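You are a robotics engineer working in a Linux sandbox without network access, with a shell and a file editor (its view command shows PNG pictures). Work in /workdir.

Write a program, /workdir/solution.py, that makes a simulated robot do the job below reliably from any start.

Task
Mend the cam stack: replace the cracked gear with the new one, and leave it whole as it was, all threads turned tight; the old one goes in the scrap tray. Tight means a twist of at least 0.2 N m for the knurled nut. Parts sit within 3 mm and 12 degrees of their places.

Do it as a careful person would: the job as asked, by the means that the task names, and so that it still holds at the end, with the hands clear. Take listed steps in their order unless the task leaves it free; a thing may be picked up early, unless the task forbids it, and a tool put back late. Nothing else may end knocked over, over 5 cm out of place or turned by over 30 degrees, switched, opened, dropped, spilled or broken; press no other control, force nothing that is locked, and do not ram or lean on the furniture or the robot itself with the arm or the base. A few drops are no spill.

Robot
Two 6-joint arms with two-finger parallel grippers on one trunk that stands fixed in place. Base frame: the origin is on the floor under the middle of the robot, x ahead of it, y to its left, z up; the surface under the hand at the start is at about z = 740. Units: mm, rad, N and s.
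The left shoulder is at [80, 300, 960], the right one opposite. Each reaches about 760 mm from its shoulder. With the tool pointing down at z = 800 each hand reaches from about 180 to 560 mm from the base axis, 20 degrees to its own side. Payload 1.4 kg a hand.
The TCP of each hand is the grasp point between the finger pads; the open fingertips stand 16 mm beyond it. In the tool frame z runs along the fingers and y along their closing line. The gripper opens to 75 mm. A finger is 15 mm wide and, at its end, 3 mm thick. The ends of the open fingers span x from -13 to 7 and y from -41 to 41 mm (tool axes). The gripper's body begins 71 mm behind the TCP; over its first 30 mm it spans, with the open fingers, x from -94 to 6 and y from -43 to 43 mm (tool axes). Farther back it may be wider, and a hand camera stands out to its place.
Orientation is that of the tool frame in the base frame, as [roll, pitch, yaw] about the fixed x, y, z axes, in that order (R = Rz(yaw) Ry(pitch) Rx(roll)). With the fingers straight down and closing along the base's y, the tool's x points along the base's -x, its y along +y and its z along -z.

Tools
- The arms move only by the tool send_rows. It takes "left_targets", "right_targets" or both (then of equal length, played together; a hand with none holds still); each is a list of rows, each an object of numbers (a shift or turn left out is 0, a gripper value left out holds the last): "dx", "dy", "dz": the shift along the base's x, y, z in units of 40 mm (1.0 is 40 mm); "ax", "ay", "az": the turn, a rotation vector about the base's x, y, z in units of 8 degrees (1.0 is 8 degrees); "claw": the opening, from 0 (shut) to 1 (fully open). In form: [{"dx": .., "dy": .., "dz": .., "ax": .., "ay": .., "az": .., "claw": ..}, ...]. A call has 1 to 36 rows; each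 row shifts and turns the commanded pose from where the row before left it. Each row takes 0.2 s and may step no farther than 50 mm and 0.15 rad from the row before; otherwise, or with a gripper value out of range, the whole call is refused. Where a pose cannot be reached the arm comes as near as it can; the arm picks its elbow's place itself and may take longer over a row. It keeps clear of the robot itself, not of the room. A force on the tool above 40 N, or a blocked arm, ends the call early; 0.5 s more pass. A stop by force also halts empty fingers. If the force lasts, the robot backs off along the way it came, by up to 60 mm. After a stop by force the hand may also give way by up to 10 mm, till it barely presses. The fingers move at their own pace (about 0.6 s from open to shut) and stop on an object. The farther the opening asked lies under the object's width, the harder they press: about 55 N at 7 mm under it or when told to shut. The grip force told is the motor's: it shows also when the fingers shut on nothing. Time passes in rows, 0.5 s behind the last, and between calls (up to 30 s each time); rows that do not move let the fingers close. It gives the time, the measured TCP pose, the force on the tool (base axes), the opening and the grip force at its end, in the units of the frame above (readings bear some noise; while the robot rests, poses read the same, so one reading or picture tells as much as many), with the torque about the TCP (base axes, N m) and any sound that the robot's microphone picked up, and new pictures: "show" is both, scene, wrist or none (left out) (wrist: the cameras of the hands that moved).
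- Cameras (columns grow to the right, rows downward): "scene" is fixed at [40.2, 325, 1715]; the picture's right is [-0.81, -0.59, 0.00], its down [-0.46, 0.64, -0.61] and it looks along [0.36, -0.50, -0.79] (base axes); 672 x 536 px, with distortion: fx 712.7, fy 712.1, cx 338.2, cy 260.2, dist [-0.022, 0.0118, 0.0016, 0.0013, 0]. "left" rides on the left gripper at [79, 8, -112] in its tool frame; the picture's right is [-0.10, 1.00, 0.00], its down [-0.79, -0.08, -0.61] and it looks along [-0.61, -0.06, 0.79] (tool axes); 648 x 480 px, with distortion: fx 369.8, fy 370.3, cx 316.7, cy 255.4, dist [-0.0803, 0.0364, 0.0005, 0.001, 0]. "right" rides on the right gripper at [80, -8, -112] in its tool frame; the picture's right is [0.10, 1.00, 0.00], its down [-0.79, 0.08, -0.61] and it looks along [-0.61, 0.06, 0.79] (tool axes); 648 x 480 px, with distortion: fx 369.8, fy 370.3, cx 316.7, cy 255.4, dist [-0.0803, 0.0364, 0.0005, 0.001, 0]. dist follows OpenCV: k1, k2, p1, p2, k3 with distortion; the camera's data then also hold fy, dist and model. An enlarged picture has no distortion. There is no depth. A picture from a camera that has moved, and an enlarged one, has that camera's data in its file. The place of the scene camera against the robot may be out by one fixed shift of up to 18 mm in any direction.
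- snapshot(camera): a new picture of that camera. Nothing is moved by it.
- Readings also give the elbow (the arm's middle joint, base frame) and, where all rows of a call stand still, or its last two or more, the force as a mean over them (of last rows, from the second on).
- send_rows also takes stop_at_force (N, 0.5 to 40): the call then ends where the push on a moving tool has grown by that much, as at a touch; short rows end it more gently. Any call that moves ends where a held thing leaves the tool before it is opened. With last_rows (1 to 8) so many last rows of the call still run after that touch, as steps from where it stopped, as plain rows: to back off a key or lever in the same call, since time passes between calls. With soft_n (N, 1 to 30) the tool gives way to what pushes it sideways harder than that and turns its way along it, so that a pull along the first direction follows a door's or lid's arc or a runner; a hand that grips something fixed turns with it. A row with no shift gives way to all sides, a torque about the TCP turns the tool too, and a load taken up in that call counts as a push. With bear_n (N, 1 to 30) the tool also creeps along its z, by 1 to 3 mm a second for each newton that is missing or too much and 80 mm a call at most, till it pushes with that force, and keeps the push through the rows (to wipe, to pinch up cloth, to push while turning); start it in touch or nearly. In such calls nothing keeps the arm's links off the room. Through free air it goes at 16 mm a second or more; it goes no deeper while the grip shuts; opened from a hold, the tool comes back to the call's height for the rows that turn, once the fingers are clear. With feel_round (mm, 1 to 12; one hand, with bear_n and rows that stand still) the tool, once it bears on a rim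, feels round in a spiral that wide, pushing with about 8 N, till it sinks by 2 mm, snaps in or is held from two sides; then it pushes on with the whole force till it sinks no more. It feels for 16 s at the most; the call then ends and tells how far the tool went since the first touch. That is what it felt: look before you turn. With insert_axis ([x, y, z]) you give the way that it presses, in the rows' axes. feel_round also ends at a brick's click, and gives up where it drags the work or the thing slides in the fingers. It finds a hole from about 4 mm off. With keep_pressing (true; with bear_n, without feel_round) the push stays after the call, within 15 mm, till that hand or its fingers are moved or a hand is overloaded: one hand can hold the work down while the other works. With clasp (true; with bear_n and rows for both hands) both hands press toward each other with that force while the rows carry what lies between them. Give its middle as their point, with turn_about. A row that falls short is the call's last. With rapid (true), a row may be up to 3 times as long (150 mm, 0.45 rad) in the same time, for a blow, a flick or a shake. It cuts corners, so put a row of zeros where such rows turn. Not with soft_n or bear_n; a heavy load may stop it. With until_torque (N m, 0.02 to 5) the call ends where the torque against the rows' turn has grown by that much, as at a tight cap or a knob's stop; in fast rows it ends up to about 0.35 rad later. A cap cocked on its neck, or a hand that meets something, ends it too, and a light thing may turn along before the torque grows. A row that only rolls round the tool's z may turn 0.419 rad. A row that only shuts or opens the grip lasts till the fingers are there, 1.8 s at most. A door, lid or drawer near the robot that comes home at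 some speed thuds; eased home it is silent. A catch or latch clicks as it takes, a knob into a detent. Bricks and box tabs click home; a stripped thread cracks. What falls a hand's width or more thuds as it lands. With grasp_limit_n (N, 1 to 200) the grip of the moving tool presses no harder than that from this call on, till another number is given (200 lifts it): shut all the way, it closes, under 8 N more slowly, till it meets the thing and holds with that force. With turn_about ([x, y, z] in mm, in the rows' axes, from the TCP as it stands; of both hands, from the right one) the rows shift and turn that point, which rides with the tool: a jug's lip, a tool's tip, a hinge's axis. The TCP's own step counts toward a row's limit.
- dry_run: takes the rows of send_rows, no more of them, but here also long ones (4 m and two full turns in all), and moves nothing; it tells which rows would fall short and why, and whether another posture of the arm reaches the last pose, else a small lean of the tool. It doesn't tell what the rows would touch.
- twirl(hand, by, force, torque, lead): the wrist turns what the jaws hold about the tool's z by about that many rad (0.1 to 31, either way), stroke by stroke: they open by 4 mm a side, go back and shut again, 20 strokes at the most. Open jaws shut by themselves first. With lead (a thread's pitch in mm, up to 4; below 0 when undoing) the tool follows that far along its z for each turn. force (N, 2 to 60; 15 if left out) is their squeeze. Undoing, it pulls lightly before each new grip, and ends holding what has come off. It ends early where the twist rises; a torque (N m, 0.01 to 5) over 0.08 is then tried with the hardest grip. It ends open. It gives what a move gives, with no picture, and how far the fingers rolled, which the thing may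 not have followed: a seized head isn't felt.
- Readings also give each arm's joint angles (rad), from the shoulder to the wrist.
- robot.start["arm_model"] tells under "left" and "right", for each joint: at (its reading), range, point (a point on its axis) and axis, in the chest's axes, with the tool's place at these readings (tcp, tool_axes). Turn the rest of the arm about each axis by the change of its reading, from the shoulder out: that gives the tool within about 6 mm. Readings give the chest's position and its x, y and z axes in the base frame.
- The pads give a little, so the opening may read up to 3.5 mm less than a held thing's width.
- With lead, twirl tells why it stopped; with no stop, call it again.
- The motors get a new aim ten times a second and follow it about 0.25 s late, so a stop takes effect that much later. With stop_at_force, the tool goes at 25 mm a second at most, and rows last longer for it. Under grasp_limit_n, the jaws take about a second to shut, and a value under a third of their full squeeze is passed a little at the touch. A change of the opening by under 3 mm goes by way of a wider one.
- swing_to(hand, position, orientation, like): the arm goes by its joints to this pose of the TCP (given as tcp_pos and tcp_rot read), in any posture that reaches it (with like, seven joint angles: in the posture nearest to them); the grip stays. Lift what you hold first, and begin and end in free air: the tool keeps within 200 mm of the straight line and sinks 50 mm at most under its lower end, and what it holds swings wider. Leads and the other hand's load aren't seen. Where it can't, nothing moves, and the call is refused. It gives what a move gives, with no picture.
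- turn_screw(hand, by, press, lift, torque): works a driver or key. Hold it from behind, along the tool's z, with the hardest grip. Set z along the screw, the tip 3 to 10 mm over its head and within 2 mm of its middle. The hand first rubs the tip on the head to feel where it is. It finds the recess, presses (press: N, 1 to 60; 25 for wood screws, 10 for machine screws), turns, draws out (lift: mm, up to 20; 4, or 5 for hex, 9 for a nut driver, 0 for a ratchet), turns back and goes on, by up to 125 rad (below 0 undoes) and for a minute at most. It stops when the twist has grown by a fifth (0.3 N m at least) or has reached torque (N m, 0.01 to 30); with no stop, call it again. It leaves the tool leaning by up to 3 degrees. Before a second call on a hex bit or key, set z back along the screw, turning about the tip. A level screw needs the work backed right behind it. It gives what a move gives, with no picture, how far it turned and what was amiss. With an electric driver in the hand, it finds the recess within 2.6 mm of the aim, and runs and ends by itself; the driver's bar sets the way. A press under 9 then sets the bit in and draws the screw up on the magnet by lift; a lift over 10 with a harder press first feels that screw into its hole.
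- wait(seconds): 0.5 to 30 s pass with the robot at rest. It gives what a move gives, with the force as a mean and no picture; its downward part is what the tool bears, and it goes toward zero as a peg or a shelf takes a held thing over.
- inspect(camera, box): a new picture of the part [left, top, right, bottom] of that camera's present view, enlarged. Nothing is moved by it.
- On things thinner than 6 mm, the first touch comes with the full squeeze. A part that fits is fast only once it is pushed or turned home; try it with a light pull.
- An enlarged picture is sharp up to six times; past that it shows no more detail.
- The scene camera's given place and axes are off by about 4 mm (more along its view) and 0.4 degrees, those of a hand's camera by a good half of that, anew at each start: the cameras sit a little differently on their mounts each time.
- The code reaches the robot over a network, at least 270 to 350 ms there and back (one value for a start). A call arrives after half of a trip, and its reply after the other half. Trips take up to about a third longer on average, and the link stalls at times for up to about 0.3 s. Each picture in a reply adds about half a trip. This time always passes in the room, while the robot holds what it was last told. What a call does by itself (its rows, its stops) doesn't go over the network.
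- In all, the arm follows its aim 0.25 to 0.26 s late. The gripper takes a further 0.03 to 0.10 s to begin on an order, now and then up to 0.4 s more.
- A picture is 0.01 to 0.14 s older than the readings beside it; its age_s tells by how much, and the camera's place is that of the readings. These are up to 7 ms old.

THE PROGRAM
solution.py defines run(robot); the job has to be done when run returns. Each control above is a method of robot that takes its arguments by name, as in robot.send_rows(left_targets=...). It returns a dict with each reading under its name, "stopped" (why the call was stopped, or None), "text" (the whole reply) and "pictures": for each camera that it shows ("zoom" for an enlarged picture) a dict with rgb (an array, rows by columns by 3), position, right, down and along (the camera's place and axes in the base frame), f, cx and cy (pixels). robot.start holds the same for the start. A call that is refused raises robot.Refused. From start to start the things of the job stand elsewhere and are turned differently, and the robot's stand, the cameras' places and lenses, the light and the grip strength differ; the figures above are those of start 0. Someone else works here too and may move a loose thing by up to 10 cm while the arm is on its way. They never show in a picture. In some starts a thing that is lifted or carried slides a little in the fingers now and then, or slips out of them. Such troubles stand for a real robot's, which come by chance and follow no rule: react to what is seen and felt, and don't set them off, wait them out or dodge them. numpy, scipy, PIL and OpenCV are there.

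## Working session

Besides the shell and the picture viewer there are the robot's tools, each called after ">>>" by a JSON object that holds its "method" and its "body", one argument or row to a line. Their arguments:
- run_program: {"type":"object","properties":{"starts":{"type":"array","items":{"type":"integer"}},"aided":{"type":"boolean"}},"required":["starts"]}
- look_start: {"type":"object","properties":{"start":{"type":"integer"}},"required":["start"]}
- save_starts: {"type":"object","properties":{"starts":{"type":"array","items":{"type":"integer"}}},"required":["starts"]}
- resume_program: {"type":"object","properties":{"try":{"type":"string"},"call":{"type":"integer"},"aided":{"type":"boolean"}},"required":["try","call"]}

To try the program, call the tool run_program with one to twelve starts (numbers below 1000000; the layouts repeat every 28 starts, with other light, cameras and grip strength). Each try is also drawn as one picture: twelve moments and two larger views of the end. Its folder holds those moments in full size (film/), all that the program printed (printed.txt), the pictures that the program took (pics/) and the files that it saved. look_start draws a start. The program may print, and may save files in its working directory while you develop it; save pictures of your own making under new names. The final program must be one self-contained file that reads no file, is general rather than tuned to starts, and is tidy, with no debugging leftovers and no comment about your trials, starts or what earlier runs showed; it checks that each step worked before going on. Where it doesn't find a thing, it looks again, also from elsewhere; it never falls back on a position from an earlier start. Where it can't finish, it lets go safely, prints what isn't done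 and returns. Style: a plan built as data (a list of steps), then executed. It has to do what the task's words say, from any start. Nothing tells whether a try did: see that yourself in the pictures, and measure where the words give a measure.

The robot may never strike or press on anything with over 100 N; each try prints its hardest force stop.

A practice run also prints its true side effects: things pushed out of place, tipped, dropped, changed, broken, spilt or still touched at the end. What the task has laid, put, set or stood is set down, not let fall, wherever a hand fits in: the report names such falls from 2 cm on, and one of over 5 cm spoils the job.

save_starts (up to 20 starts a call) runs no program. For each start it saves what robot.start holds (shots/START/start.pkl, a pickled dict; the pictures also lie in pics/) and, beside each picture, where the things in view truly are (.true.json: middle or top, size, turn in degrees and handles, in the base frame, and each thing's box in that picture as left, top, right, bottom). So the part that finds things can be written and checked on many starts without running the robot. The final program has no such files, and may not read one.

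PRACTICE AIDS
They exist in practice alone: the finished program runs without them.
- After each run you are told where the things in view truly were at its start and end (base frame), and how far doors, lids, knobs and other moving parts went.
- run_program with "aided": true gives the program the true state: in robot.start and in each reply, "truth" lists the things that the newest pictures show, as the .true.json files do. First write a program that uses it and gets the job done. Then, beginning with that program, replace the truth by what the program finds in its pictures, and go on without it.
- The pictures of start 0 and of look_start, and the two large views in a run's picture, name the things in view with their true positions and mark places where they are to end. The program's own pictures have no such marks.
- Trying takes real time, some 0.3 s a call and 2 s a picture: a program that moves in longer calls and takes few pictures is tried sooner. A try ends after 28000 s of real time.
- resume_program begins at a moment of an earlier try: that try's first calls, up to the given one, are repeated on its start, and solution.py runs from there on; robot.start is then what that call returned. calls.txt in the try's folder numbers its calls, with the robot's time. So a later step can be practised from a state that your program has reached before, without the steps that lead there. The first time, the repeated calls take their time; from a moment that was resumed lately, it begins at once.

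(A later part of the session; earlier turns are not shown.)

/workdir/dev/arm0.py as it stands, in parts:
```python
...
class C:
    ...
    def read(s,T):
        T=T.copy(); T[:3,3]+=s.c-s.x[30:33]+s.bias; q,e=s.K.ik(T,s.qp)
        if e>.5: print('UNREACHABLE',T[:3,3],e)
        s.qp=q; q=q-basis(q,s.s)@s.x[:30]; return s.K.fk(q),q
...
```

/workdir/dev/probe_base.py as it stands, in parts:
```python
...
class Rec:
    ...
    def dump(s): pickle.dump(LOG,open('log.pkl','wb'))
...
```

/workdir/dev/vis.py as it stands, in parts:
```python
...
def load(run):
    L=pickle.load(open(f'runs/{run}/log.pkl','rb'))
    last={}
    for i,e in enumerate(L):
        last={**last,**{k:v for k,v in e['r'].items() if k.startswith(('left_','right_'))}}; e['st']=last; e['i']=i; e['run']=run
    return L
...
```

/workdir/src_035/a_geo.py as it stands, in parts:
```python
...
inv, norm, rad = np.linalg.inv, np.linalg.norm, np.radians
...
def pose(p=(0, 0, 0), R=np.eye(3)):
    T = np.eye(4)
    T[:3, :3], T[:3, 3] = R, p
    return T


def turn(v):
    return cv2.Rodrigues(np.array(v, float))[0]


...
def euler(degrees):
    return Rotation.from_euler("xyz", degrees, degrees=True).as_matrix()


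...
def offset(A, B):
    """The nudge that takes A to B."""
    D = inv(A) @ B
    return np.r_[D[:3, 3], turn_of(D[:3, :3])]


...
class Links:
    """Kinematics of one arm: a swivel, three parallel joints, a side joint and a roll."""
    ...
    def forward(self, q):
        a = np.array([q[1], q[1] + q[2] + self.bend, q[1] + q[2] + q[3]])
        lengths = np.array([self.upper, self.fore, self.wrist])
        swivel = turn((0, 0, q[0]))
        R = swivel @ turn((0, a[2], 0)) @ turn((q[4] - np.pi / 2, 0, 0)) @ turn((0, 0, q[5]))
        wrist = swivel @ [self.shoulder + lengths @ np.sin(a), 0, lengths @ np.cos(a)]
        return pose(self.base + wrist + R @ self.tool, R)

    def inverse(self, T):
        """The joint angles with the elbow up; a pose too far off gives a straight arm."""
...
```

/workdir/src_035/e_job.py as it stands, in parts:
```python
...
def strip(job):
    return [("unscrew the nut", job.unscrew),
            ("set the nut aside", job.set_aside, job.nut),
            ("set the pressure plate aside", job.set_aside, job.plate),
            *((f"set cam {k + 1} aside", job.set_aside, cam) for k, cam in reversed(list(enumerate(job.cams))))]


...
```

```bash
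cd /workdir; sed -n '2125,2170p' runs/037_start215/out.txt | grep -a -v "learn\|look" | cut -c1-200; sed -n 150,345p src/c_vision.py
```

```text
     S -118 -57 -89 -79 -79 -87 -87 -87 -87 xyz 0,0,872 0,0,854 0,-1,845 0,0,835
  1429 t2728 send n3   -> tip [  1.2   1.1 860.2] h 114.1 lean 6.7 lead [ 0.8 -1.5 11.3] gap 25.0 F [-2. -0.  1.] Mz 0.00 
  1430 t2729 send n2   -> tip [  1.4   1.2 859.9] h 114.1 lean 6.6 lead [ 0.4 -1.7  9.5] gap 25.0 F [1. 0. 5.] Mz 0.01 
  1431 t2733 send n13 claw 41 {'rapid': True} -> tip [ -2.9   7.2 853.8] h -84.4 lean 7.2 lead [ 2.7 -6.1 18.7] gap 41.0 F [2. 0. 1.] Mz 0.00 
     knurled nut climb spot 0.75 n 341 share 0.85 [  0.1   0.1 878.1] [ 0.5  0.  -9.6] d [ 0.1  0.1 -0.5] TRUE off [ 0.1  0.1 -1.4] yaw 17 tilt 0
  1433 t2735 send n3   -> tip [ -2.1   1.8 864.4] h -85.0 lean 7.5 lead [ 4.4 -5.7 19.9] gap 41.0 F [2. 1. 1.] Mz 0.00 
  1434 t2736 send n2   -> tip [ -1.7  -0.  866.7] h -85.3 lean 7.8 lead [ 4.7 -6.  17. ] gap 41.0 F [-2. -0. -1.] Mz 0.00 
  1435 t2737 send n2   -> tip [ -0.8  -0.2 867.1] h -85.0 lean 8.0 lead [ 4.7 -4.9 16.8] gap 41.0 F [-2. -0. -0.] Mz -0.03 
  1436 t2739 send n2   -> tip [  0.8   0.  866.9] h -85.0 lean 8.1 lead [ 2.9 -4.3 17.2] gap 41.0 F [-2. -0.  1.] Mz -0.02 
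  1437 t2741 send n3 claw 0 {'grasp_limit_n': 15} -> tip [  0.2   1.4 859.2] h -85.1 lean 7.7 lead [ 2.8 -3.9 17.2] gap 25.1 F [2. 1. 2.] Mz 0.00 
  1438 t2744 send n12  {'rapid': True} -> tip [  1.    1.7 859.7] h 114.0 lean 6.7 lead [ 0.  -2.8  1.6] gap 25.1 F [ 1. -0.  6.] Mz -0.05 
     S 81 47 -77 -78 -78 -87 -87 -87 -87 xyz 0,0,873 0,0,854 0,0,845 0,0,835
  1439 t2746 send n3   -> tip [  1.1   0.8 860. ] h 114.3 lean 6.7 lead [ 0.9 -1.1 10.8] gap 25.1 F [1. 0. 2.] Mz -0.01 
  1440 t2747 send n2   -> tip [  0.8   2.  859.8] h 114.3 lean 6.7 lead [ 0.6 -2.1  9.3] gap 25.1 F [1. 0. 3.] Mz 0.04 
  1441 t2751 send n13 claw 41 {'rapid': True} -> tip [ -4.2   7.  852.8] h -84.5 lean 7.1 lead [ 3.9 -5.4 19.8] gap 40.9 F [-2.  0. -1.] Mz 0.00 
     knurled nut climb spot 0.76 n 352 share 0.86 [  0.1   0.1 877.8] [ 0.4  0.  -9. ] d [ 0.1  0.1 -1. ] TRUE off [ 0.1  0.1 -1.7] yaw -180 tilt 0
  1443 t2753 send n3   -> tip [ -2.7   1.9 860.5] h -84.9 lean 7.5 lead [ 5.5 -5.4 23.7] gap 40.9 F [-0.  0. -0.] Mz -0.01 
  1444 t2754 send n2   -> tip [ -0.9   1.5 865.3] h -85.0 lean 7.7 lead [ 4.2 -6.2 18.5] gap 40.9 F [-2.  1.  0.] Mz -0.01 
  1445 t2755 send n2   -> tip [  0.3   0.6 867.1] h -84.9 lean 8.1 lead [ 2.9 -5.7 16.8] gap 40.9 F [-2. -2.  0.] Mz -0.04 
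  1446 t2756 send n2   -> tip [ -2.1   0.4 863.4] h -85.1 lean 8.1 lead [ 4.9 -4.1 20.8] gap 40.9 F [ 2.  0. -0.] Mz -0.01 
  1447 t2759 send n3 claw 0 {'grasp_limit_n': 15} -> tip [ -1.    2.5 856.4] h -85.3 lean 7.5 lead [ 1.7 -4.2 16.4] gap 32.9 F [-0.  0. -0.] Mz 0.02 
unscrew the nut: the fingers missed the nut
  1448 t2760 send n2 claw 68  -> tip [ -1.8   2.5 856.5] h -85.3 lean 7.6 lead [ 2.6 -4.3 16.3] gap 67.8 F [-0. -1. -0.] Mz -0.05 
  1449 t2765 send n13 claw 41 {'rapid': True} -> tip [ -2.9   3.8 856.4] h -85.3 lean 7.2 lead [ 3.1 -3.5 15.5] gap 40.8 F [-2. -1. -1.] Mz 0.00 
     knurled nut climb spot 0.79 n 353 share 0.87 [  0.1   0.1 877.7] [ 0.5 -0.2 -8.9] d [ 0.1  0.1 -0.2] TRUE off [ 0.1  0.1 -1.8] yaw -180 tilt 0
  1451 t2767 send n3   -> tip [ -1.2   0.9 863.3] h -85.1 lean 8.0 lead [ 3.1 -5.3 17.5] gap 40.8 F [4. 0. 0.] Mz -0.01 
  1452 t2768 send n2   -> tip [ -1.7   0.2 862.8] h -85.1 lean 8.0 lead [ 4.1 -3.3 21.1] gap 40.8 F [-5. -1. -1.] Mz -0.02 
  1453 t2770 send n2   -> tip [  0.2   1.3 863.5] h -85.1 lean 7.8 lead [ 3.3 -4.2 20.6] gap 40.8 F [2. 2. 1.] Mz -0.01 
  1454 t2771 send n2   -> tip [ -1.5   0.8 863.7] h -85.1 lean 7.9 lead [ 4.1 -4.4 20.3] gap 40.8 F [-1. -0. -1.] Mz -0.02 
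  1455 t2773 send n3 claw 0 {'grasp_limit_n': 15} -> tip [ -0.7   2.5 857.3] h -85.3 lean 7.5 lead [ 1.5 -4.  15.8] gap 32.9 F [-0.  0.  0.] Mz -0.02 
unscrew the nut: the fingers missed the nut
  1456 t2774 send n2 claw 68  -> tip [ -0.9   2.5 857.3] h -85.3 lean 7.5 lead [ 1.7 -4.  15.8] gap 68.0 F [ 0. -0. -0.] Mz 0.00 
  1457 t2780 send n13 claw 41 {'rapid': True} -> tip [ -2.4   4.4 852.9] h -85.2 lean 7.1 lead [ 2.7 -4.2 18.8] gap 42.2 F [ 5.  1. -0.] Mz 0.01 
     knurled nut climb spot 0.79 n 355 share 0.87 [  0.1   0.1 877.8] [ 0.5 -0.1 -8.8] d [0.1 0.1 0.2] TRUE off [ 0.1  0.1 -1.7] yaw -180 tilt 0
            return ((view.pixels(nudged(X0, x[:6]), P[found]) - uv[found]) * normal[found]).sum(1) + x[6] * scale

        J = jacobian(misses, x, spread / 1000)
        for _ in range(5):
            miss = misses(x)
            weight = 1 / (1 + (4 * miss / reach) ** 2) / max(1, 0.35 * scale) ** 2
            H = J.T * weight @ J + np.diag(spread ** -2)
            x = x - np.linalg.solve(H, J.T * weight @ miss + x / spread ** 2)
    good = abs(misses(x)) < max(1, 0.3 * scale)
    looked_for = (shown & found).sum() + (shown & ~found).sum() / 2
    return Fit(nudged(X0, x[:6]), inv(H)[:6, :6], good.sum(), (good & shown[found]).sum() / max(looked_for, 1))


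def fit_mount(view):
    """The camera's pose on the gripper, from the outlines of the wide open fingers."""
    z, far, thick = FINGER[1:-1].T
    lines = []
    for side in (-1, 1):
        lines.append(np.c_[0 * z + FINGER_FRONT, side * (OPEN / 2 + thick), z][::-side])
        lines.append(np.c_[far, 0 * z + side * OPEN / 2, z][:5][::side])
    P, D = (np.concatenate(column) for column in zip(*(sampled(apply(inv(MOUNT), line), 1.5) for line in lines)))
    fit = fit_edges(view, view.T, lambda eye: (P, D), finger_edge, (5, 3, 2, 1, 1), [2.5] * 3 + [0.004] * 3)
    return MOUNT @ inv(fit.X) @ view.T


def base_edges(eye):
    """The outline of the base plate, whose edges are rounded by 2 mm."""
    P, D = sampled(closed(BASE), 2.0)
    straight = norm(P[:, None] - BASE, axis=2).min(1) > 4.5
    P, D = P[straight], D[straight]
    out = np.cross(D, (0, 0, 1))
    axis = P - 2 * out - (0, 0, 2)
    side = np.cross(D, eye - axis)
    side /= norm(side, axis=1)[:, None]
    return axis + 2 * np.where(side[:, 2:] > 0, side, out), D


def fit_base(view, X, reaches=(4, 2.5, 1.5, 1.5)):
    return fit_edges(view, X, base_edges, base_edge, reaches, [15] * 3 + [0.08] * 3)


def drawn(lines, half, scale):
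    """An image of filled lines, each given with its grey, around the origin."""
    image = np.zeros((2 * half + 1, 2 * half + 1), np.uint8)
    for line, grey in lines:
        cv2.fillPoly(image, [np.int32((line[:, :2] * scale + half) * 16)], grey, cv2.LINE_AA, 4)
    return image.astype(np.float32)


def shows(rgb):
    return ~np.isnan(rgb[..., 0])


def summed(image, kernel):
    return cv2.filter2D(image.astype(np.float32), -1, kernel.astype(np.float32), borderType=cv2.BORDER_CONSTANT)


def mean_over(values, shown, kernel, least=0.4):
    """At each place, the mean of the values that show under the kernel."""
    return summed(np.where(shown, values, 0), kernel) / np.maximum(summed(shown, kernel), least * kernel.sum())


def peak_of(score, scale):
    row, column = np.unravel_index(np.argmax(score), score.shape)
    return score[row, column], *(np.array([column, row]) - len(score) // 2) / scale


def spot_base(view, X, reach):
    """The grey plate on the mat with the many-coloured stack over it, anywhere within reach of X."""
    low, high = (view.plan(X @ flat(0, 0, z), reach + 70, 0.5) for z in (0, 70))
    inside, around = (drawn([(BASE + by * np.sign(BASE), grey) for by, grey in zip(band, (1, 0))], 45, 0.5)
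                      for band in ((-2, -22), (16, 4)))
    score = mean_over(is_metal(low), shows(low), inside, 0.6) * mean_over(is_mat(low), shows(low), around, 0.6) ** 2
    score *= blurred(np.where(shows(high), ~is_mat(high) & ~is_metal(high), 0.5), 4)
    score, x, y = peak_of(score, 0.5)
    return X @ flat(x, y, 0), score


def is_free(view, X, radius):
    """Whether nothing but mat shows within radius of X."""
    rgb = view.plan(X, radius, 1)
    disc = (drawn([(circle(radius), 1)], radius, 1) > 0) & shows(rgb)
    return disc.sum() > radius ** 2 and is_mat(rgb)[disc].mean() > 0.97


def grain(image, floor):
    """The direction of edges as two channels of the doubled angle, with strengths up to 1."""
    gx, gy = (np.atleast_3d(cv2.Sobel(image, -1, *d, scale=1 / 8)) for d in ((1, 0), (0, 1)))
    total = (gx * gx + gy * gy).sum(2) + floor ** 2
    return (gx * gx - gy * gy).sum(2) / total, 2 * (gx * gy).sum(2) / total


def edge_field(rgb):
    return np.array(grain(blurred(np.log(rgb + 30), 0.8), 0.012))


def edge_match(field, drawing, floor=40):
    """At each place, how well the picture's edges run along those of the drawing."""
    model = grain(blurred(drawing, 0.8), floor)
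    weight = np.hypot(*model)
    match = sum(map(summed, np.nan_to_num(field), model))
    return match / np.maximum(summed(~np.isnan(field[0]), weight), weight.sum() / 2)


def spot_part(view, shape, X, reach, turned):
    """The best match of a thing's top in the plane of X, within reach and turned by so many degrees at most."""
    eye = view.eye(X)
    scale = np.clip(0.8 * view.f[0] / norm(eye), 1, 3) if reach < 40 else 1.0
    wall = shape.wall if reach < 40 and shape is TRAY else 0
    half = round((shape.radius + wall + 3) * scale)
    rgb = view.plan(X, reach + half / scale, scale)
    face = drawn([(0.9 * shape.rim, 1), *((1.2 * mark, 0) for mark in shape.marks)], half, scale)
    colour = np.sqrt(mean_over(likeness(rgb, shape.colour, shape.shine), shows(rgb), face).clip(0))
    field = edge_field(rgb)
    turned = min(turned, shape.period / 2)
    step = shape.yaw_step if reach < 40 else 12
    best = (0, 0, 0, 0)
    for yaw in np.arange(-(turned // step), turned // step + 1) * step:
        rim, *marks = (apply(flat(0, 0, 0, yaw), line) for line in (shape.rim, *shape.marks))
        lines = [(rim + (eye - rim) * wall / (eye[2] + wall), 127), (rim, 255), *((mark, 0) for mark in marks)]
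        score = edge_match(field, drawn(lines, half, scale)) * colour
        best = max(best, (*peak_of(score[half:-half, half:-half], scale), yaw))
    return X @ flat(best[1], best[2], 0, best[3]), best[0]


def brass(rgb):
    """The nut's colour, or the glare of a lamp on it."""
    return (likeness(rgb, NUT.colour, NUT.shine) > 0.1) | ((rgb[..., 0] > 180) & (rgb[..., 0] > rgb[..., 1]))


def spot_nut(view, X, reach):
    """A brass thing of the nut's size, however it lies, within reach of X."""
    rgb = view.plan(X, reach + 28, 1)
    inside, around = drawn([(circle(9), 1)], 28, 1), drawn([(circle(27), 1), (circle(21), 0)], 28, 1)
    colour = brass(rgb)
    score = mean_over(colour, shows(rgb), inside, 0.6) * mean_over(~colour, shows(rgb), around) ** 4
    score, x, y = peak_of(blurred(score, 2), 1)
    return X @ flat(x, y, 0), score


def nut_drawing(X, eye, half, scale):
    """The nut at X as it shows from the eye in the plane z = 0, painted from back to front."""
    def cover(*rings):
        P = apply(X, np.concatenate(rings))
        return cv2.convexHull(np.float32(eye + (P - eye) * eye[2] / (eye[2] - P[:, 2:]))[:, :2].copy())[:, 0]

    top, neck = (closed(circle(12.6, z, 40)) for z in (0, -NUT.wall))
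    root, foot = (circle(HUB, z) for z in (-NUT.wall, -NUT.height))
    view = apply(inv(X), eye)
    hub = (cover(root, foot), 90)
    knurl = [(cover(top[k:k + 2], neck[k:k + 2]), 200 if k % 2 else 130) for k in np.argsort(top[:-1] @ view)]
    if view[2] > 0:
        return drawn([hub, *knurl, (cover(top), 255), (cover(circle(4.25)), 60)], half, scale)
    hole = circle(4.25, -NUT.height)
    return drawn([*knurl, (cover(neck), 255), hub, (cover(foot), 200), (cover(hole), 60)], half, scale)


def lies_of_nut(view, X, reach=16):
    """(score, pose) for each way in which the nut may lie near X: upright, on its face, askew or on its side."""
    X, scale, half = flat(*X[:2, 3], TABLE + 10), 2, 72
    eye, rgb = view.eye(X), view.plan(X, reach + half / scale, scale)
    field, shown, colour = edge_field(rgb), shows(rgb), brass(rgb)
    lies = []
    for tilt, yaw in [(0, 0), (180, 0), *((tilt, yaw) for tilt in (47, 90) for yaw in range(0, 360, 15))]:
        Y = pose(R=euler((0, tilt, yaw))) @ flat(0, 0, NUT.wall / 2)
        Y[2, 3] -= apply(Y, NUT_BODY)[:, 2].min() + 10
        drawing = nut_drawing(Y, eye, half, scale)
        inside = np.uint8(drawing > 30)
        around = cv2.dilate(inside, np.ones((13, 13))) - inside
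        outline = mean_over(colour, shown, inside, 0.7) * mean_over(~colour, shown, around)
        score = outline ** 3 * edge_match(field, drawing, 10)
        score, x, y = peak_of(score[half:-half, half:-half], scale)
        lies.append((score, X @ flat(x, y, 0) @ Y))
    return lies


def fit_part(view, shape, X):
    """A thing's pose by its edges. How far off it is, its size tells only roughly."""
    fit = fit_edges(view, X, shape.edges, any_edge, (1.2, 0.8, 0.5), [8, 8, 8, 0.15, 0.15, 0.2])
    eye = view.eye(fit.X)
    doubt = 0.4 * norm(eye) / view.f[0] * eye / shape.radius
    fit.cov[:3, :3] += np.outer(doubt, doubt)
    return fit


def blend(X, spread, fit, loose):
    """X, known to within spread, corrected by a fit. A fit far off means that a loose thing has shifted."""
    d, P = offset(X, fit.X), np.diag(np.square(spread))
    if loose and d @ np.linalg.solve(P + 2 * fit.cov, d) > 18:
        P = P + np.diag([5, 5, 5, 0.15, 0.15, 0]) ** 2
    return nudged(X, P @ np.linalg.solve(P + 2 * fit.cov, d))
```

```bash
cd /workdir; cat > tmp/lead.py <<'EOF'
import re,sys,numpy as np
np.set_printoptions(precision=1,suppress=True,linewidth=220)
for r in sys.argv[1:]:
    L=[l for l in open('runs/%s/out.txt'%r,errors='ignore') if ' send ' in l]
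    out=[]
    for l in L:
        if "claw 41 {'rapid" in l:
            m=re.search(r'^\s*(\d+) t(\d+).*h (\S+) lean.*lead \[(.*?)\]',l); out.append((int(m.group(1)),int(m.group(2)),float(m.group(3)),*map(float,m.group(4).split())))
    a=np.array(out); print(r); print(a[::max(1,len(a)//40)])
    print([l[:12]+l[l.index('Mz'):].strip()[:90] for l in L if 'stopped' in l or 'reach' in l][:20])
EOF
python3 tmp/lead.py 037_start215 037_start212 025_start90
```

```text
037_start215
[[  33.    66.   -89.6    0.5   -1.6    3. ]
 [  56.   124.   -89.     0.8   -2.5    3.9]
 [  81.   175.   -89.4   -1.    -3.2    6.2]
 [ 115.   239.   -89.3   -0.9   -4.4    6.8]
 [ 149.   302.   -89.    -2.2   -3.2    7. ]
 [ 184.   367.   -89.2   -2.6   -4.5    6.8]
 [ 215.   427.   -89.3   -2.4   -4.2    7.9]
 [ 247.   488.   -89.4   -0.2   -4.1    7.6]
 [ 281.   551.   -89.3   -0.9   -3.8    9.5]
 [ 313.   613.   -89.2   -1.9   -4.4   10. ]
 [ 351.   684.   -84.2   -0.8   -4.2   10.7]
 [ 386.   750.   -84.4   -0.5   -4.9   10.2]
 [ 419.   813.   -84.5    0.1   -5.1   11.1]
 [ 452.   877.   -84.2    1.    -4.5   10.4]
 [ 482.   936.   -84.2    0.5   -4.6   10.3]
 [ 514.   999.   -84.     0.5   -3.6   11.2]
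 [ 549.  1065.   -84.1    1.1   -2.5   11. ]
 [ 582.  1128.   -84.3    2.1   -2.5   11.3]
 [ 616.  1191.   -84.1    2.8    0.1   12.3]
 [ 649.  1254.   -84.2    2.2   -0.1   11.6]
 [ 681.  1318.   -84.2    1.     0.4   13. ]
 [ 716.  1384.   -84.2    1.8    0.6   13.7]
 [ 748.  1446.   -84.2    1.4    2.4   13.9]
 [ 777.  1503.   -84.1    2.9    2.3   15.4]
 [ 812.  1569.   -83.9    1.7    1.6   13.8]
 [ 843.  1630.   -84.1    0.     1.4   15.5]
 [ 879.  1697.   -84.1    1.6    1.6   16.4]
 [ 918.  1767.   -84.2   -0.9    1.3   17.2]
 [ 954.  1834.   -84.1   -0.9    3.5   16.9]
 [ 989.  1900.   -84.2   -2.6    2.2   17.6]
 [1035.  1994.   -84.1   -0.7    2.3   17.4]
 [1072.  2062.   -84.    -1.4    0.8   17.7]
 [1109.  2131.   -84.4    1.1    0.4   17.8]
 [1143.  2195.   -84.3    0.5   -0.5   19. ]
 [1179.  2262.   -84.1    1.6   -1.7   18.7]
 [1216.  2330.   -84.1    1.8   -2.7   18.6]
 [1252.  2397.   -84.4    2.3   -3.8   19.8]
 [1287.  2462.   -84.2    1.5   -3.7   20.9]
 [1324.  2530.   -84.3    1.4   -3.5   20.3]
 [1360.  2598.   -84.3    1.4   -4.8   19.7]
 [1413.  2700.   -84.4    2.    -5.2   20.9]
 [1449.  2765.   -85.3    3.1   -3.5   15.5]
 [1483.  2829.   -85.3    3.3   -2.7   19.1]]
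[]
037_start212
[[  30.    60.   -84.5   -0.5   -1.2    2. ]
 [  35.    74.   -84.4   -1.5   -0.3    2.8]
 [  40.    89.   -84.5   -0.2   -0.     3.3]
 [  45.   100.   -84.4   -0.1    0.3    3.1]
 [  50.   112.   -84.7    0.2   -0.4    3.8]
 [  55.   123.   -84.5    0.1    0.4    4.3]
 [  60.   135.   -84.4   -0.4    0.     4. ]
 [  68.   150.   -84.5   -0.     0.8    4.2]
 [  75.   164.   -84.5   -0.3   -0.4    4.8]
 [ 499.   836.   139.3   -0.1    3.     6.7]
 [ 506.   850.   138.9   -1.2    2.1    7.1]
 [ 512.   862.   138.9   -2.5    2.9    7. ]
 [ 517.   874.   139.1   -2.7    1.9    6.7]
 [ 523.   886.   138.8   -2.6    4.     6.7]
 [ 528.   898.   139.1   -2.3    2.7    6.5]
 [ 533.   910.   139.    -2.6    3.4    6.6]
 [ 538.   921.   138.9   -2.2    3.9    7.1]
 [ 543.   932.   139.    -3.2    3.2    6.4]
 [ 583.   985.   139.    -2.9    2.3    5.7]
 [ 624.  1039.   139.1   -3.1    2.4    6.4]]
['  163 t305 sMz 0.02 stopped in row 9 (right hand): the held thing left the tool; the commanded pose is']
025_start90
[[  31.    60.   -84.3    1.3   -1.1    2.7]
 [  40.    88.   -84.3    0.4    0.8    3.6]
 [  51.   118.   -84.2    1.3    0.6    3.9]
 [  61.   147.   -84.4    0.3   -0.7    3.5]
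 [  71.   170.   -83.9    0.4    0.6    4.7]
 [  80.   191.   -84.3   -0.6    0.4    4.3]
 [  91.   215.   -84.2    1.3    0.2    4.6]
 [ 101.   238.   -84.4    0.6    0.4    5.4]
 [ 110.   260.   -84.2   -0.4   -0.2    5.2]
 [ 119.   281.   -84.2   -1.4    0.4    5.3]
 [ 129.   304.   -84.3   -1.8    0.7    5.1]
 [ 137.   324.   -84.4   -1.7    0.1    5. ]
 [ 145.   344.   -84.4   -0.6    1.3    5.1]
 [ 153.   364.   -84.7   -2.3    1.5    4.1]
 [ 164.   388.   -84.4   -2.4    1.3    4.4]
 [ 174.   411.   -84.5   -3.1    0.6    4.3]
 [ 186.   436.   -84.7   -2.4    1.5    3.5]
 [ 195.   458.   -84.6   -3.2    0.1    5. ]
 [ 206.   481.   -84.2   -4.     0.3    3.9]
 [ 216.   504.   -84.5   -3.4    0.     4.8]
 [ 228.   530.   -84.4   -2.7    1.     5. ]
 [ 240.   556.   -84.4   -2.7    1.2    4.5]
 [ 251.   580.   -84.4   -2.7    2.4    4.8]
 [ 263.   605.   -84.7   -2.4    1.9    5.4]
 [ 274.   629.   -84.5   -1.7    2.1    4.9]
 [ 286.   654.   -84.7   -2.6    0.9    5.6]
 [ 298.   679.   -84.8   -2.8    3.2    4.3]
 [ 310.   705.   -84.7   -2.1    2.     5.3]
 [ 322.   730.   -84.7   -2.5    2.9    5.6]
 [ 334.   755.   -84.7   -2.4    2.5    5.4]
 [ 346.   780.   -84.9   -1.7    4.5    6.2]
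 [ 358.   805.   -84.6   -1.4    4.3    5.9]
 [ 370.   830.   -84.5   -3.     4.     5.8]
 [ 382.   856.   -84.2   -2.5    3.1    5.9]
 [ 394.   881.   -84.8   -2.6    4.9    6.6]
 [ 406.   906.   -84.5   -2.4    4.     5. ]
 [ 418.   931.   -84.6   -3.4    2.8    5.1]
 [ 430.   956.   -84.5   -1.8    3.4    5.9]
 [ 442.   981.   -84.7   -3.1    3.1    4.9]
 [ 454.  1006.   -84.5   -3.3    3.4    5.8]
 [ 467.  1034.   -84.5   -2.7    3.6    6. ]
 [ 913.  1694.   144.6   -2.     1.4    6.9]
 [ 925.  1719.   144.3   -2.9    1.3    6.6]
 [ 937.  1744.   144.2   -1.3    0.5    5.8]
 [ 951.  1774.   144.5   -2.9    0.1    6.2]]
['  964 t1800 Mz -0.32 stopped in row 14 (right hand): the torque grew by the amount asked; the commande']
```

```bash
cd /workdir; cat > tmp/drift.py <<'EOF'
import pickle,sys,numpy as np
np.set_printoptions(precision=1,suppress=True,linewidth=220)
L=pickle.load(open('runs/%s/log.pkl'%sys.argv[1],'rb'))
p=np.array(L[0]['r']['right_tcp_pos'],float); acc={d:p.copy() for d in (1,2,3,9)}
k=0
for i,l in enumerate(L):
    rows=l['kw'].get('right_targets')
    if not rows: continue
    for r in rows:
        for d in acc: acc[d]+=40*np.round([r.get(c,0) for c in('dx','dy','dz')],d)
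    if l['kw'].get('rapid') and 'claw' in rows[0]:
        k+=1
        if k%8==1: print(i,*(acc[d]-l['r']['right_tcp_pos'] for d in acc),l['r']['chest position'])
print(open('runs/%s/calls.txt'%sys.argv[1]).read()[3000:4500])
EOF
python3 tmp/drift.py 037_start215
```

```text
33 [32.2  8.3  4.4] [ 1.  -4.1  3.2] [ 0.6 -1.7  3. ] [ 0.5 -1.6  3. ] [0.1, -0.0, 960.0]
81 [ 50.8 -10.1 -16.3] [ -2.  -11.3  10.9] [-1.4 -4.1  6.3] [-1.  -3.2  6.2] [0.1, -0.0, 960.0]
149 [ 53.4   3.3 -13.7] [-11.4 -13.5  11.9] [-2.4 -4.1  6.8] [-2.2 -3.2  7. ] [0.1, -0.0, 960.0]
215 [48.9 15.9  7.5] [-19.9 -16.9  13.9] [-2.7 -4.3  6.7] [-2.4 -4.2  7.9] [0.1, -0.0, 960.0]
281 [50.6 10.7 21.1] [-26.6 -17.7  15.5] [-1.3 -4.1  7.6] [-0.9 -3.8  9.5] [0.1, -0.0, 960.0]
351 [62.7 -5.1 54.3] [-30.1 -21.9  19.9] [-1.5 -4.6  8.4] [-0.8 -4.2 10.7] [0.1, -0.0, 960.0]
419 [ 75.7 -17.8  51.1] [-27.9 -23.   23.1] [-0.1 -5.6  9.2] [ 0.1 -5.1 11.1] [0.1, -0.0, 960.0]
482 [ 80.1 -25.2  62.5] [-28.3 -24.   24.5] [ 0.3 -5.4  8.7] [ 0.5 -4.6 10.3] [0.1, -0.0, 960.0]
549 [ 68.5 -38.9  59.1] [-28.3 -25.3  27.1] [ 0.8 -3.5  9.6] [ 1.1 -2.5 11. ] [0.1, -0.0, 960.0]
616 [ 74.2 -48.   48.4] [-29.4 -24.4  30.8] [ 2.8 -0.6 10.8] [ 2.8  0.1 12.3] [0.1, -0.0, 960.0]
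681 [ 84.5 -47.9  36.9] [-31.5 -27.9  34.5] [ 0.7 -0.4 11.4] [ 1.   0.4 13. ] [0.1, -0.0, 960.0]
748 [ 84.9 -49.8  17.5] [-30.3 -30.6  41.1] [ 1.2  1.9 11.8] [ 1.4  2.4 13.9] [0.1, -0.0, 960.0]
812 [ 77.1 -74.6   1.7] [-28.5 -37.4  46.9] [ 1.6  1.2 11.3] [ 1.7  1.6 13.8] [0.1, -0.0, 960.0]
879 [ 73.  -98.5  -8. ] [-28.2 -43.7  56. ] [ 1.5  1.4 13.4] [ 1.6  1.6 16.4] [0.1, -0.0, 960.0]
954 [  70.6 -140.5  -31.7] [-28.6 -49.7  64.3] [-1.4  3.6 13.3] [-0.9  3.5 16.9] [0.1, -0.0, 960.0]
1035 [  50.8 -222.1  -67. ] [-24.4 -58.5  68.2] [-1.2  2.1 13.2] [-0.7  2.3 17.4] [0.1, -0.0, 960.0]
1109 [  52.6 -268.   -98.3] [-19.4 -60.4  73.7] [ 0.6  0.3 13.1] [ 1.1  0.4 17.8] [0.1, -0.0, 960.0]
1179 [  53.  -266.  -101.6] [-18.2 -62.   80. ] [ 1.3 -1.6 13.6] [ 1.6 -1.7 18.7] [0.1, -0.0, 960.0]
1252 [  49.7 -264.  -100.2] [-14.7 -64.4  87.4] [ 2.3 -3.7 14.3] [ 2.3 -3.8 19.8] [0.1, -0.0, 960.0]
1324 [  36.8 -259.7 -111.7] [-18.  -64.1  94.3] [ 1.3 -3.7 14.1] [ 1.4 -3.5 20.3] [0.1, -0.0, 960.0]
1413 [   1.4 -301.5 -142.9] [-20.6 -64.3 102.7] [ 1.6 -5.5 14.3] [ 2.  -5.2 20.9] [0.1, -0.0, 960.0]
1483 [ -17.8 -326.1 -172.1] [-22.2 -61.7 106.3] [ 2.7 -3.4 12.3] [ 3.3 -2.7 19.1] [0.1, -0.0, 960.0]
ws
146 296.2 s send_rows
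147 297.4 s send_rows
148 298.8 s send_rows
149 302.4 s send_rows
150 302.8 s snapshot
151 304.4 s send_rows
152 305.6 s send_rows
153 308.3 s send_rows
154 311.6 s send_rows
155 312.9 s send_rows
156 314.1 s send_rows
157 317.8 s send_rows
158 318.1 s snapshot
159 319.6 s send_rows
160 320.8 s send_rows
161 322.1 s send_rows
162 324.8 s send_rows
163 328.0 s send_rows
164 329.3 s send_rows
165 330.5 s send_rows
166 334.2 s send_rows
167 334.5 s snapshot
168 336.0 s send_rows
169 337.2 s send_rows
170 339.9 s send_rows
171 343.2 s send_rows
172 344.4 s send_rows
173 345.7 s send_rows
174 349.3 s send_rows
175 349.7 s snapshot
176 351.2 s send_rows
177 352.4 s send_rows
178 353.7 s send_rows
179 354.9 s send_rows
180 357.6 s send_rows
181 360.8 s send_rows
182 362.1 s send_rows
183 363.3 s send_rows
184 366.9 s send_rows
185 367.3 s snapshot
186 368.8 s send_rows
187 371.4 s send_rows
188 374.6 s send_rows
189 375.9 s send_rows
190 377.1 s send_rows
191 381.2 s send_rows
192 381.6 s snapshot
193 383.1 s send_rows
194 385.7 s send_rows
195 389.0 s send_rows
196 390.5 s send_rows
197 391.7 s send_rows
198 395.4 s send_rows
199 395.7 s snapshot
200 397.4 s send_rows
201 398.7 s send_rows
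202 399.9 s send_rows
203 401.2 s send_rows
204 403.8 s send_rows
205 407.1 s send_rows
206 408.3 s send_rows
207 409.6 s send_rows
208 413.2 s send_rows
209 413.6 s snapshot
210 415.2 s send_rows
211 417.7 s send_rows
212 420.9 s send_rows
213 422.2 s send_rows
214 423.5
```

```bash
cd /workdir; cat > tmp/drift2.py <<'EOF'
import pickle,sys,glob,numpy as np
np.set_printoptions(precision=2,suppress=True,linewidth=220)
exec(open('src/a_geo.py').read())
ST=np.array([1.2, 6.0, 3.0, 1.8, 2.0, 2.8]) / 1000
def series(f):
    L=pickle.load(open(f,'rb')); links=Links(L[0]['r'],'right')
    rd=lambda r:pose(r['right_tcp_pos'],euler(np.degrees(r['right_tcp_rot'])))
    aim=rd(L[0]['r']); strain=np.zeros(6); out=[]
    for l in L:
        rows=l['kw'].get('right_targets')
        if not rows: continue
        for r in rows:
            T=pose(aim[:3,3]+40*np.array([r.get(c,0) for c in('dx','dy','dz')]),turn(rad(8)*np.array([r.get(c,0) for c in('ax','ay','az')],float))@aim[:3,:3])
            strain=np.clip(strain+(links.inverse(T)-links.inverse(aim))/ST,-1,1); aim=T
        read=rd(l['r'])
        if l['r']['stopped'] or any('out of reach' in k for k in l['r']):
            aim=read; strain=np.zeros(6); out.append(np.full(12,np.nan)); continue
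        d=offset(read,links.forward(links.inverse(aim)-ST*strain)); e=offset(read,aim)
        out.append(np.r_[d[:3],np.degrees(d[3:]),e[:3],np.degrees(e[3:])])
    return np.array(out)
S={f[5:17]:series(f) for f in sorted(glob.glob('runs/03[17]_start*/log.pkl'))}
pickle.dump(S,open('tmp/drift.pkl','wb'))
for k,a in S.items():
    n=len(a); print(k,n,'z',np.array([np.nanmean(a[i:i+50,2]) for i in range(0,min(n,600),50)]),'last',np.nanmean(a[-60:,:6],0),'stops',np.isnan(a[:,0]).sum())
for g in (0,.02,.05,.1,.15,.2,.3,.5):
    E=[]
    for k,a in S.items():
        if '215' in k: continue
        b=np.zeros(6)
        for r in a[:,:6]:
            if np.isnan(r[0]): b=np.zeros(6); continue
            E.append(r-b); b+=g*(r-b)
    print(g,np.sqrt(np.mean(np.square(E),0)))
EOF
python3 tmp/drift2.py
```

```text
031_start112 536 z [ 0.02 -0.3   1.88  2.6   1.43  0.68  0.88  1.18 -1.43 -2.34 -2.84] last [-0.34  0.5  -2.65 -0.29  0.11  0.58] stops 0
031_start113 516 z [-0.42 -1.67 -1.58 -2.09 -3.   -3.82 -1.91 -1.16 -2.43 -2.26 -1.71] last [-1.06  1.5  -2.05 -0.04 -0.46  0.29] stops 0
031_start115 566 z [-0.39 -1.16 -1.1   0.4  -0.56  0.5   1.19  0.88  0.59 -0.34 -0.48  0.04] last [-0.92  0.2  -0.22  0.43  0.16  0.73] stops 0
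031_start117 545 z [ 0.38  0.19  1.1   1.09  0.92  0.64  0.09 -0.39 -0.38 -1.22 -0.25] last [-0.19  1.27 -0.69 -0.12 -0.24  0.5 ] stops 0
031_start119 526 z [-0.34 -0.5  -0.91 -3.25 -4.39 -5.29 -4.39 -4.88 -3.94 -4.57 -5.42] last [-1.73  1.27 -4.75 -0.2   0.12  0.32] stops 1
031_start121 502 z [ 0.92 -0.13  0.42 -0.03 -0.63  0.22  1.01  1.22 -0.27  1.02  3.38] last [-1.24  1.51  0.78  0.13 -0.54  0.82] stops 0
031_start124 538 z [-0.01 -1.13 -1.14  0.65 -0.13  0.69  0.9   0.92  1.6  -0.21 -0.37] last [-1.48  0.08 -0.    0.53 -0.19  0.25] stops 0
031_start126 504 z [-0.58 -0.28  0.62 -0.   -1.12 -1.57 -1.44 -1.59 -0.02 -0.69  1.67] last [-0.8   0.5  -0.59 -0.22  0.05  0.54] stops 1
031_start129 534 z [ 0.51 -0.36  0.15  0.69  0.84  0.17  0.44  0.33  0.21  0.58 -1.11] last [-1.02  0.87 -0.52 -0.23 -0.21  0.48] stops 0
031_start133 484 z [-0.01  0.15 -0.16  0.08 -0.83 -0.52 -1.01  1.    0.97 -0.08] last [-1.17  1.12  0.53 -0.11 -0.77  0.31] stops 1
031_start136 594 z [-0.79 -1.72 -2.06 -1.06 -0.58 -0.18 -1.35  0.24  1.25 -0.47 -0.34  0.83] last [-0.14  0.07  0.74  0.21  0.16  0.31] stops 2
031_start138 524 z [-0.14 -0.76  0.2   0.83  0.74  0.09  0.73 -0.18 -1.76 -1.48  0.03] last [ 1.56  0.52 -0.54 -0.34 -0.17  0.47] stops 0
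037_start209 510 z [-0.5  -0.19  0.6   0.97  1.3   0.17  8.12  1.97  0.62 -1.01 -2.13] last [-0.45  1.15 -1.19  0.07  0.06  0.45] stops 0
037_start212 543 z [-0.95 -2.6  -2.09 -2.94 -3.95 -5.27 -4.49 -4.48 -4.1  -3.06 -3.87] last [-2.5   1.72 -3.31  0.2  -0.5   1.13] stops 1
037_start215 1311 z [-1.23 -3.01 -4.39 -5.33 -5.83 -6.23 -6.93 -7.46 -6.57 -7.35 -7.71 -8.76] last [ -5.35   1.1  -14.95  -0.83  -1.11  -0.25] stops 0
037_start222 524 z [ 0.29  0.05  0.8  -0.14 -0.7   0.38  1.02  1.49  0.22  1.72 -1.34] last [-1.79  1.51  0.49  0.24 -0.77  0.5 ] stops 0
037_start224 478 z [-0.68 -0.98 -0.73 -0.29 -1.19 -1.3  -1.11 -1.16 -0.67 -2.33] last [-1.56  1.9  -1.37  0.2  -0.56  0.62] stops 0
037_start225 521 z [-0.58 -0.09 -0.29 -1.01 -1.03 -1.62 -1.4  -1.59 -1.66 -1.83 -2.07] last [-0.83  0.37 -1.83  0.17 -0.42  0.21] stops 0
037_start226 515 z [-0.35  0.65  0.17  0.58  0.48  0.65  1.8   1.39  1.48  0.14 -0.55] last [-0.96  1.63  0.02 -0.3  -0.32  0.33] stops 0
037_start227 534 z [-0.32 -1.45 -1.26 -1.31 -2.25 -1.8  -3.2  -3.4  -2.32 -1.84 -3.6 ] last [-1.66  1.33 -2.73 -0.23 -0.14  0.52] stops 0
0 [1.68 1.7  2.35 0.31 0.31 0.39]
0.02 [1.36 1.22 1.7  0.24 0.24 0.32]
0.05 [1.26 1.09 1.58 0.22 0.22 0.31]
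0.1 [1.2  1.01 1.48 0.21 0.21 0.3 ]
0.15 [1.17 0.97 1.43 0.21 0.2  0.3 ]
0.2 [1.15 0.95 1.4  0.2  0.19 0.3 ]
0.3 [1.14 0.92 1.37 0.2  0.18 0.3 ]
0.5 [1.15 0.9  1.38 0.2  0.18 0.29]
```

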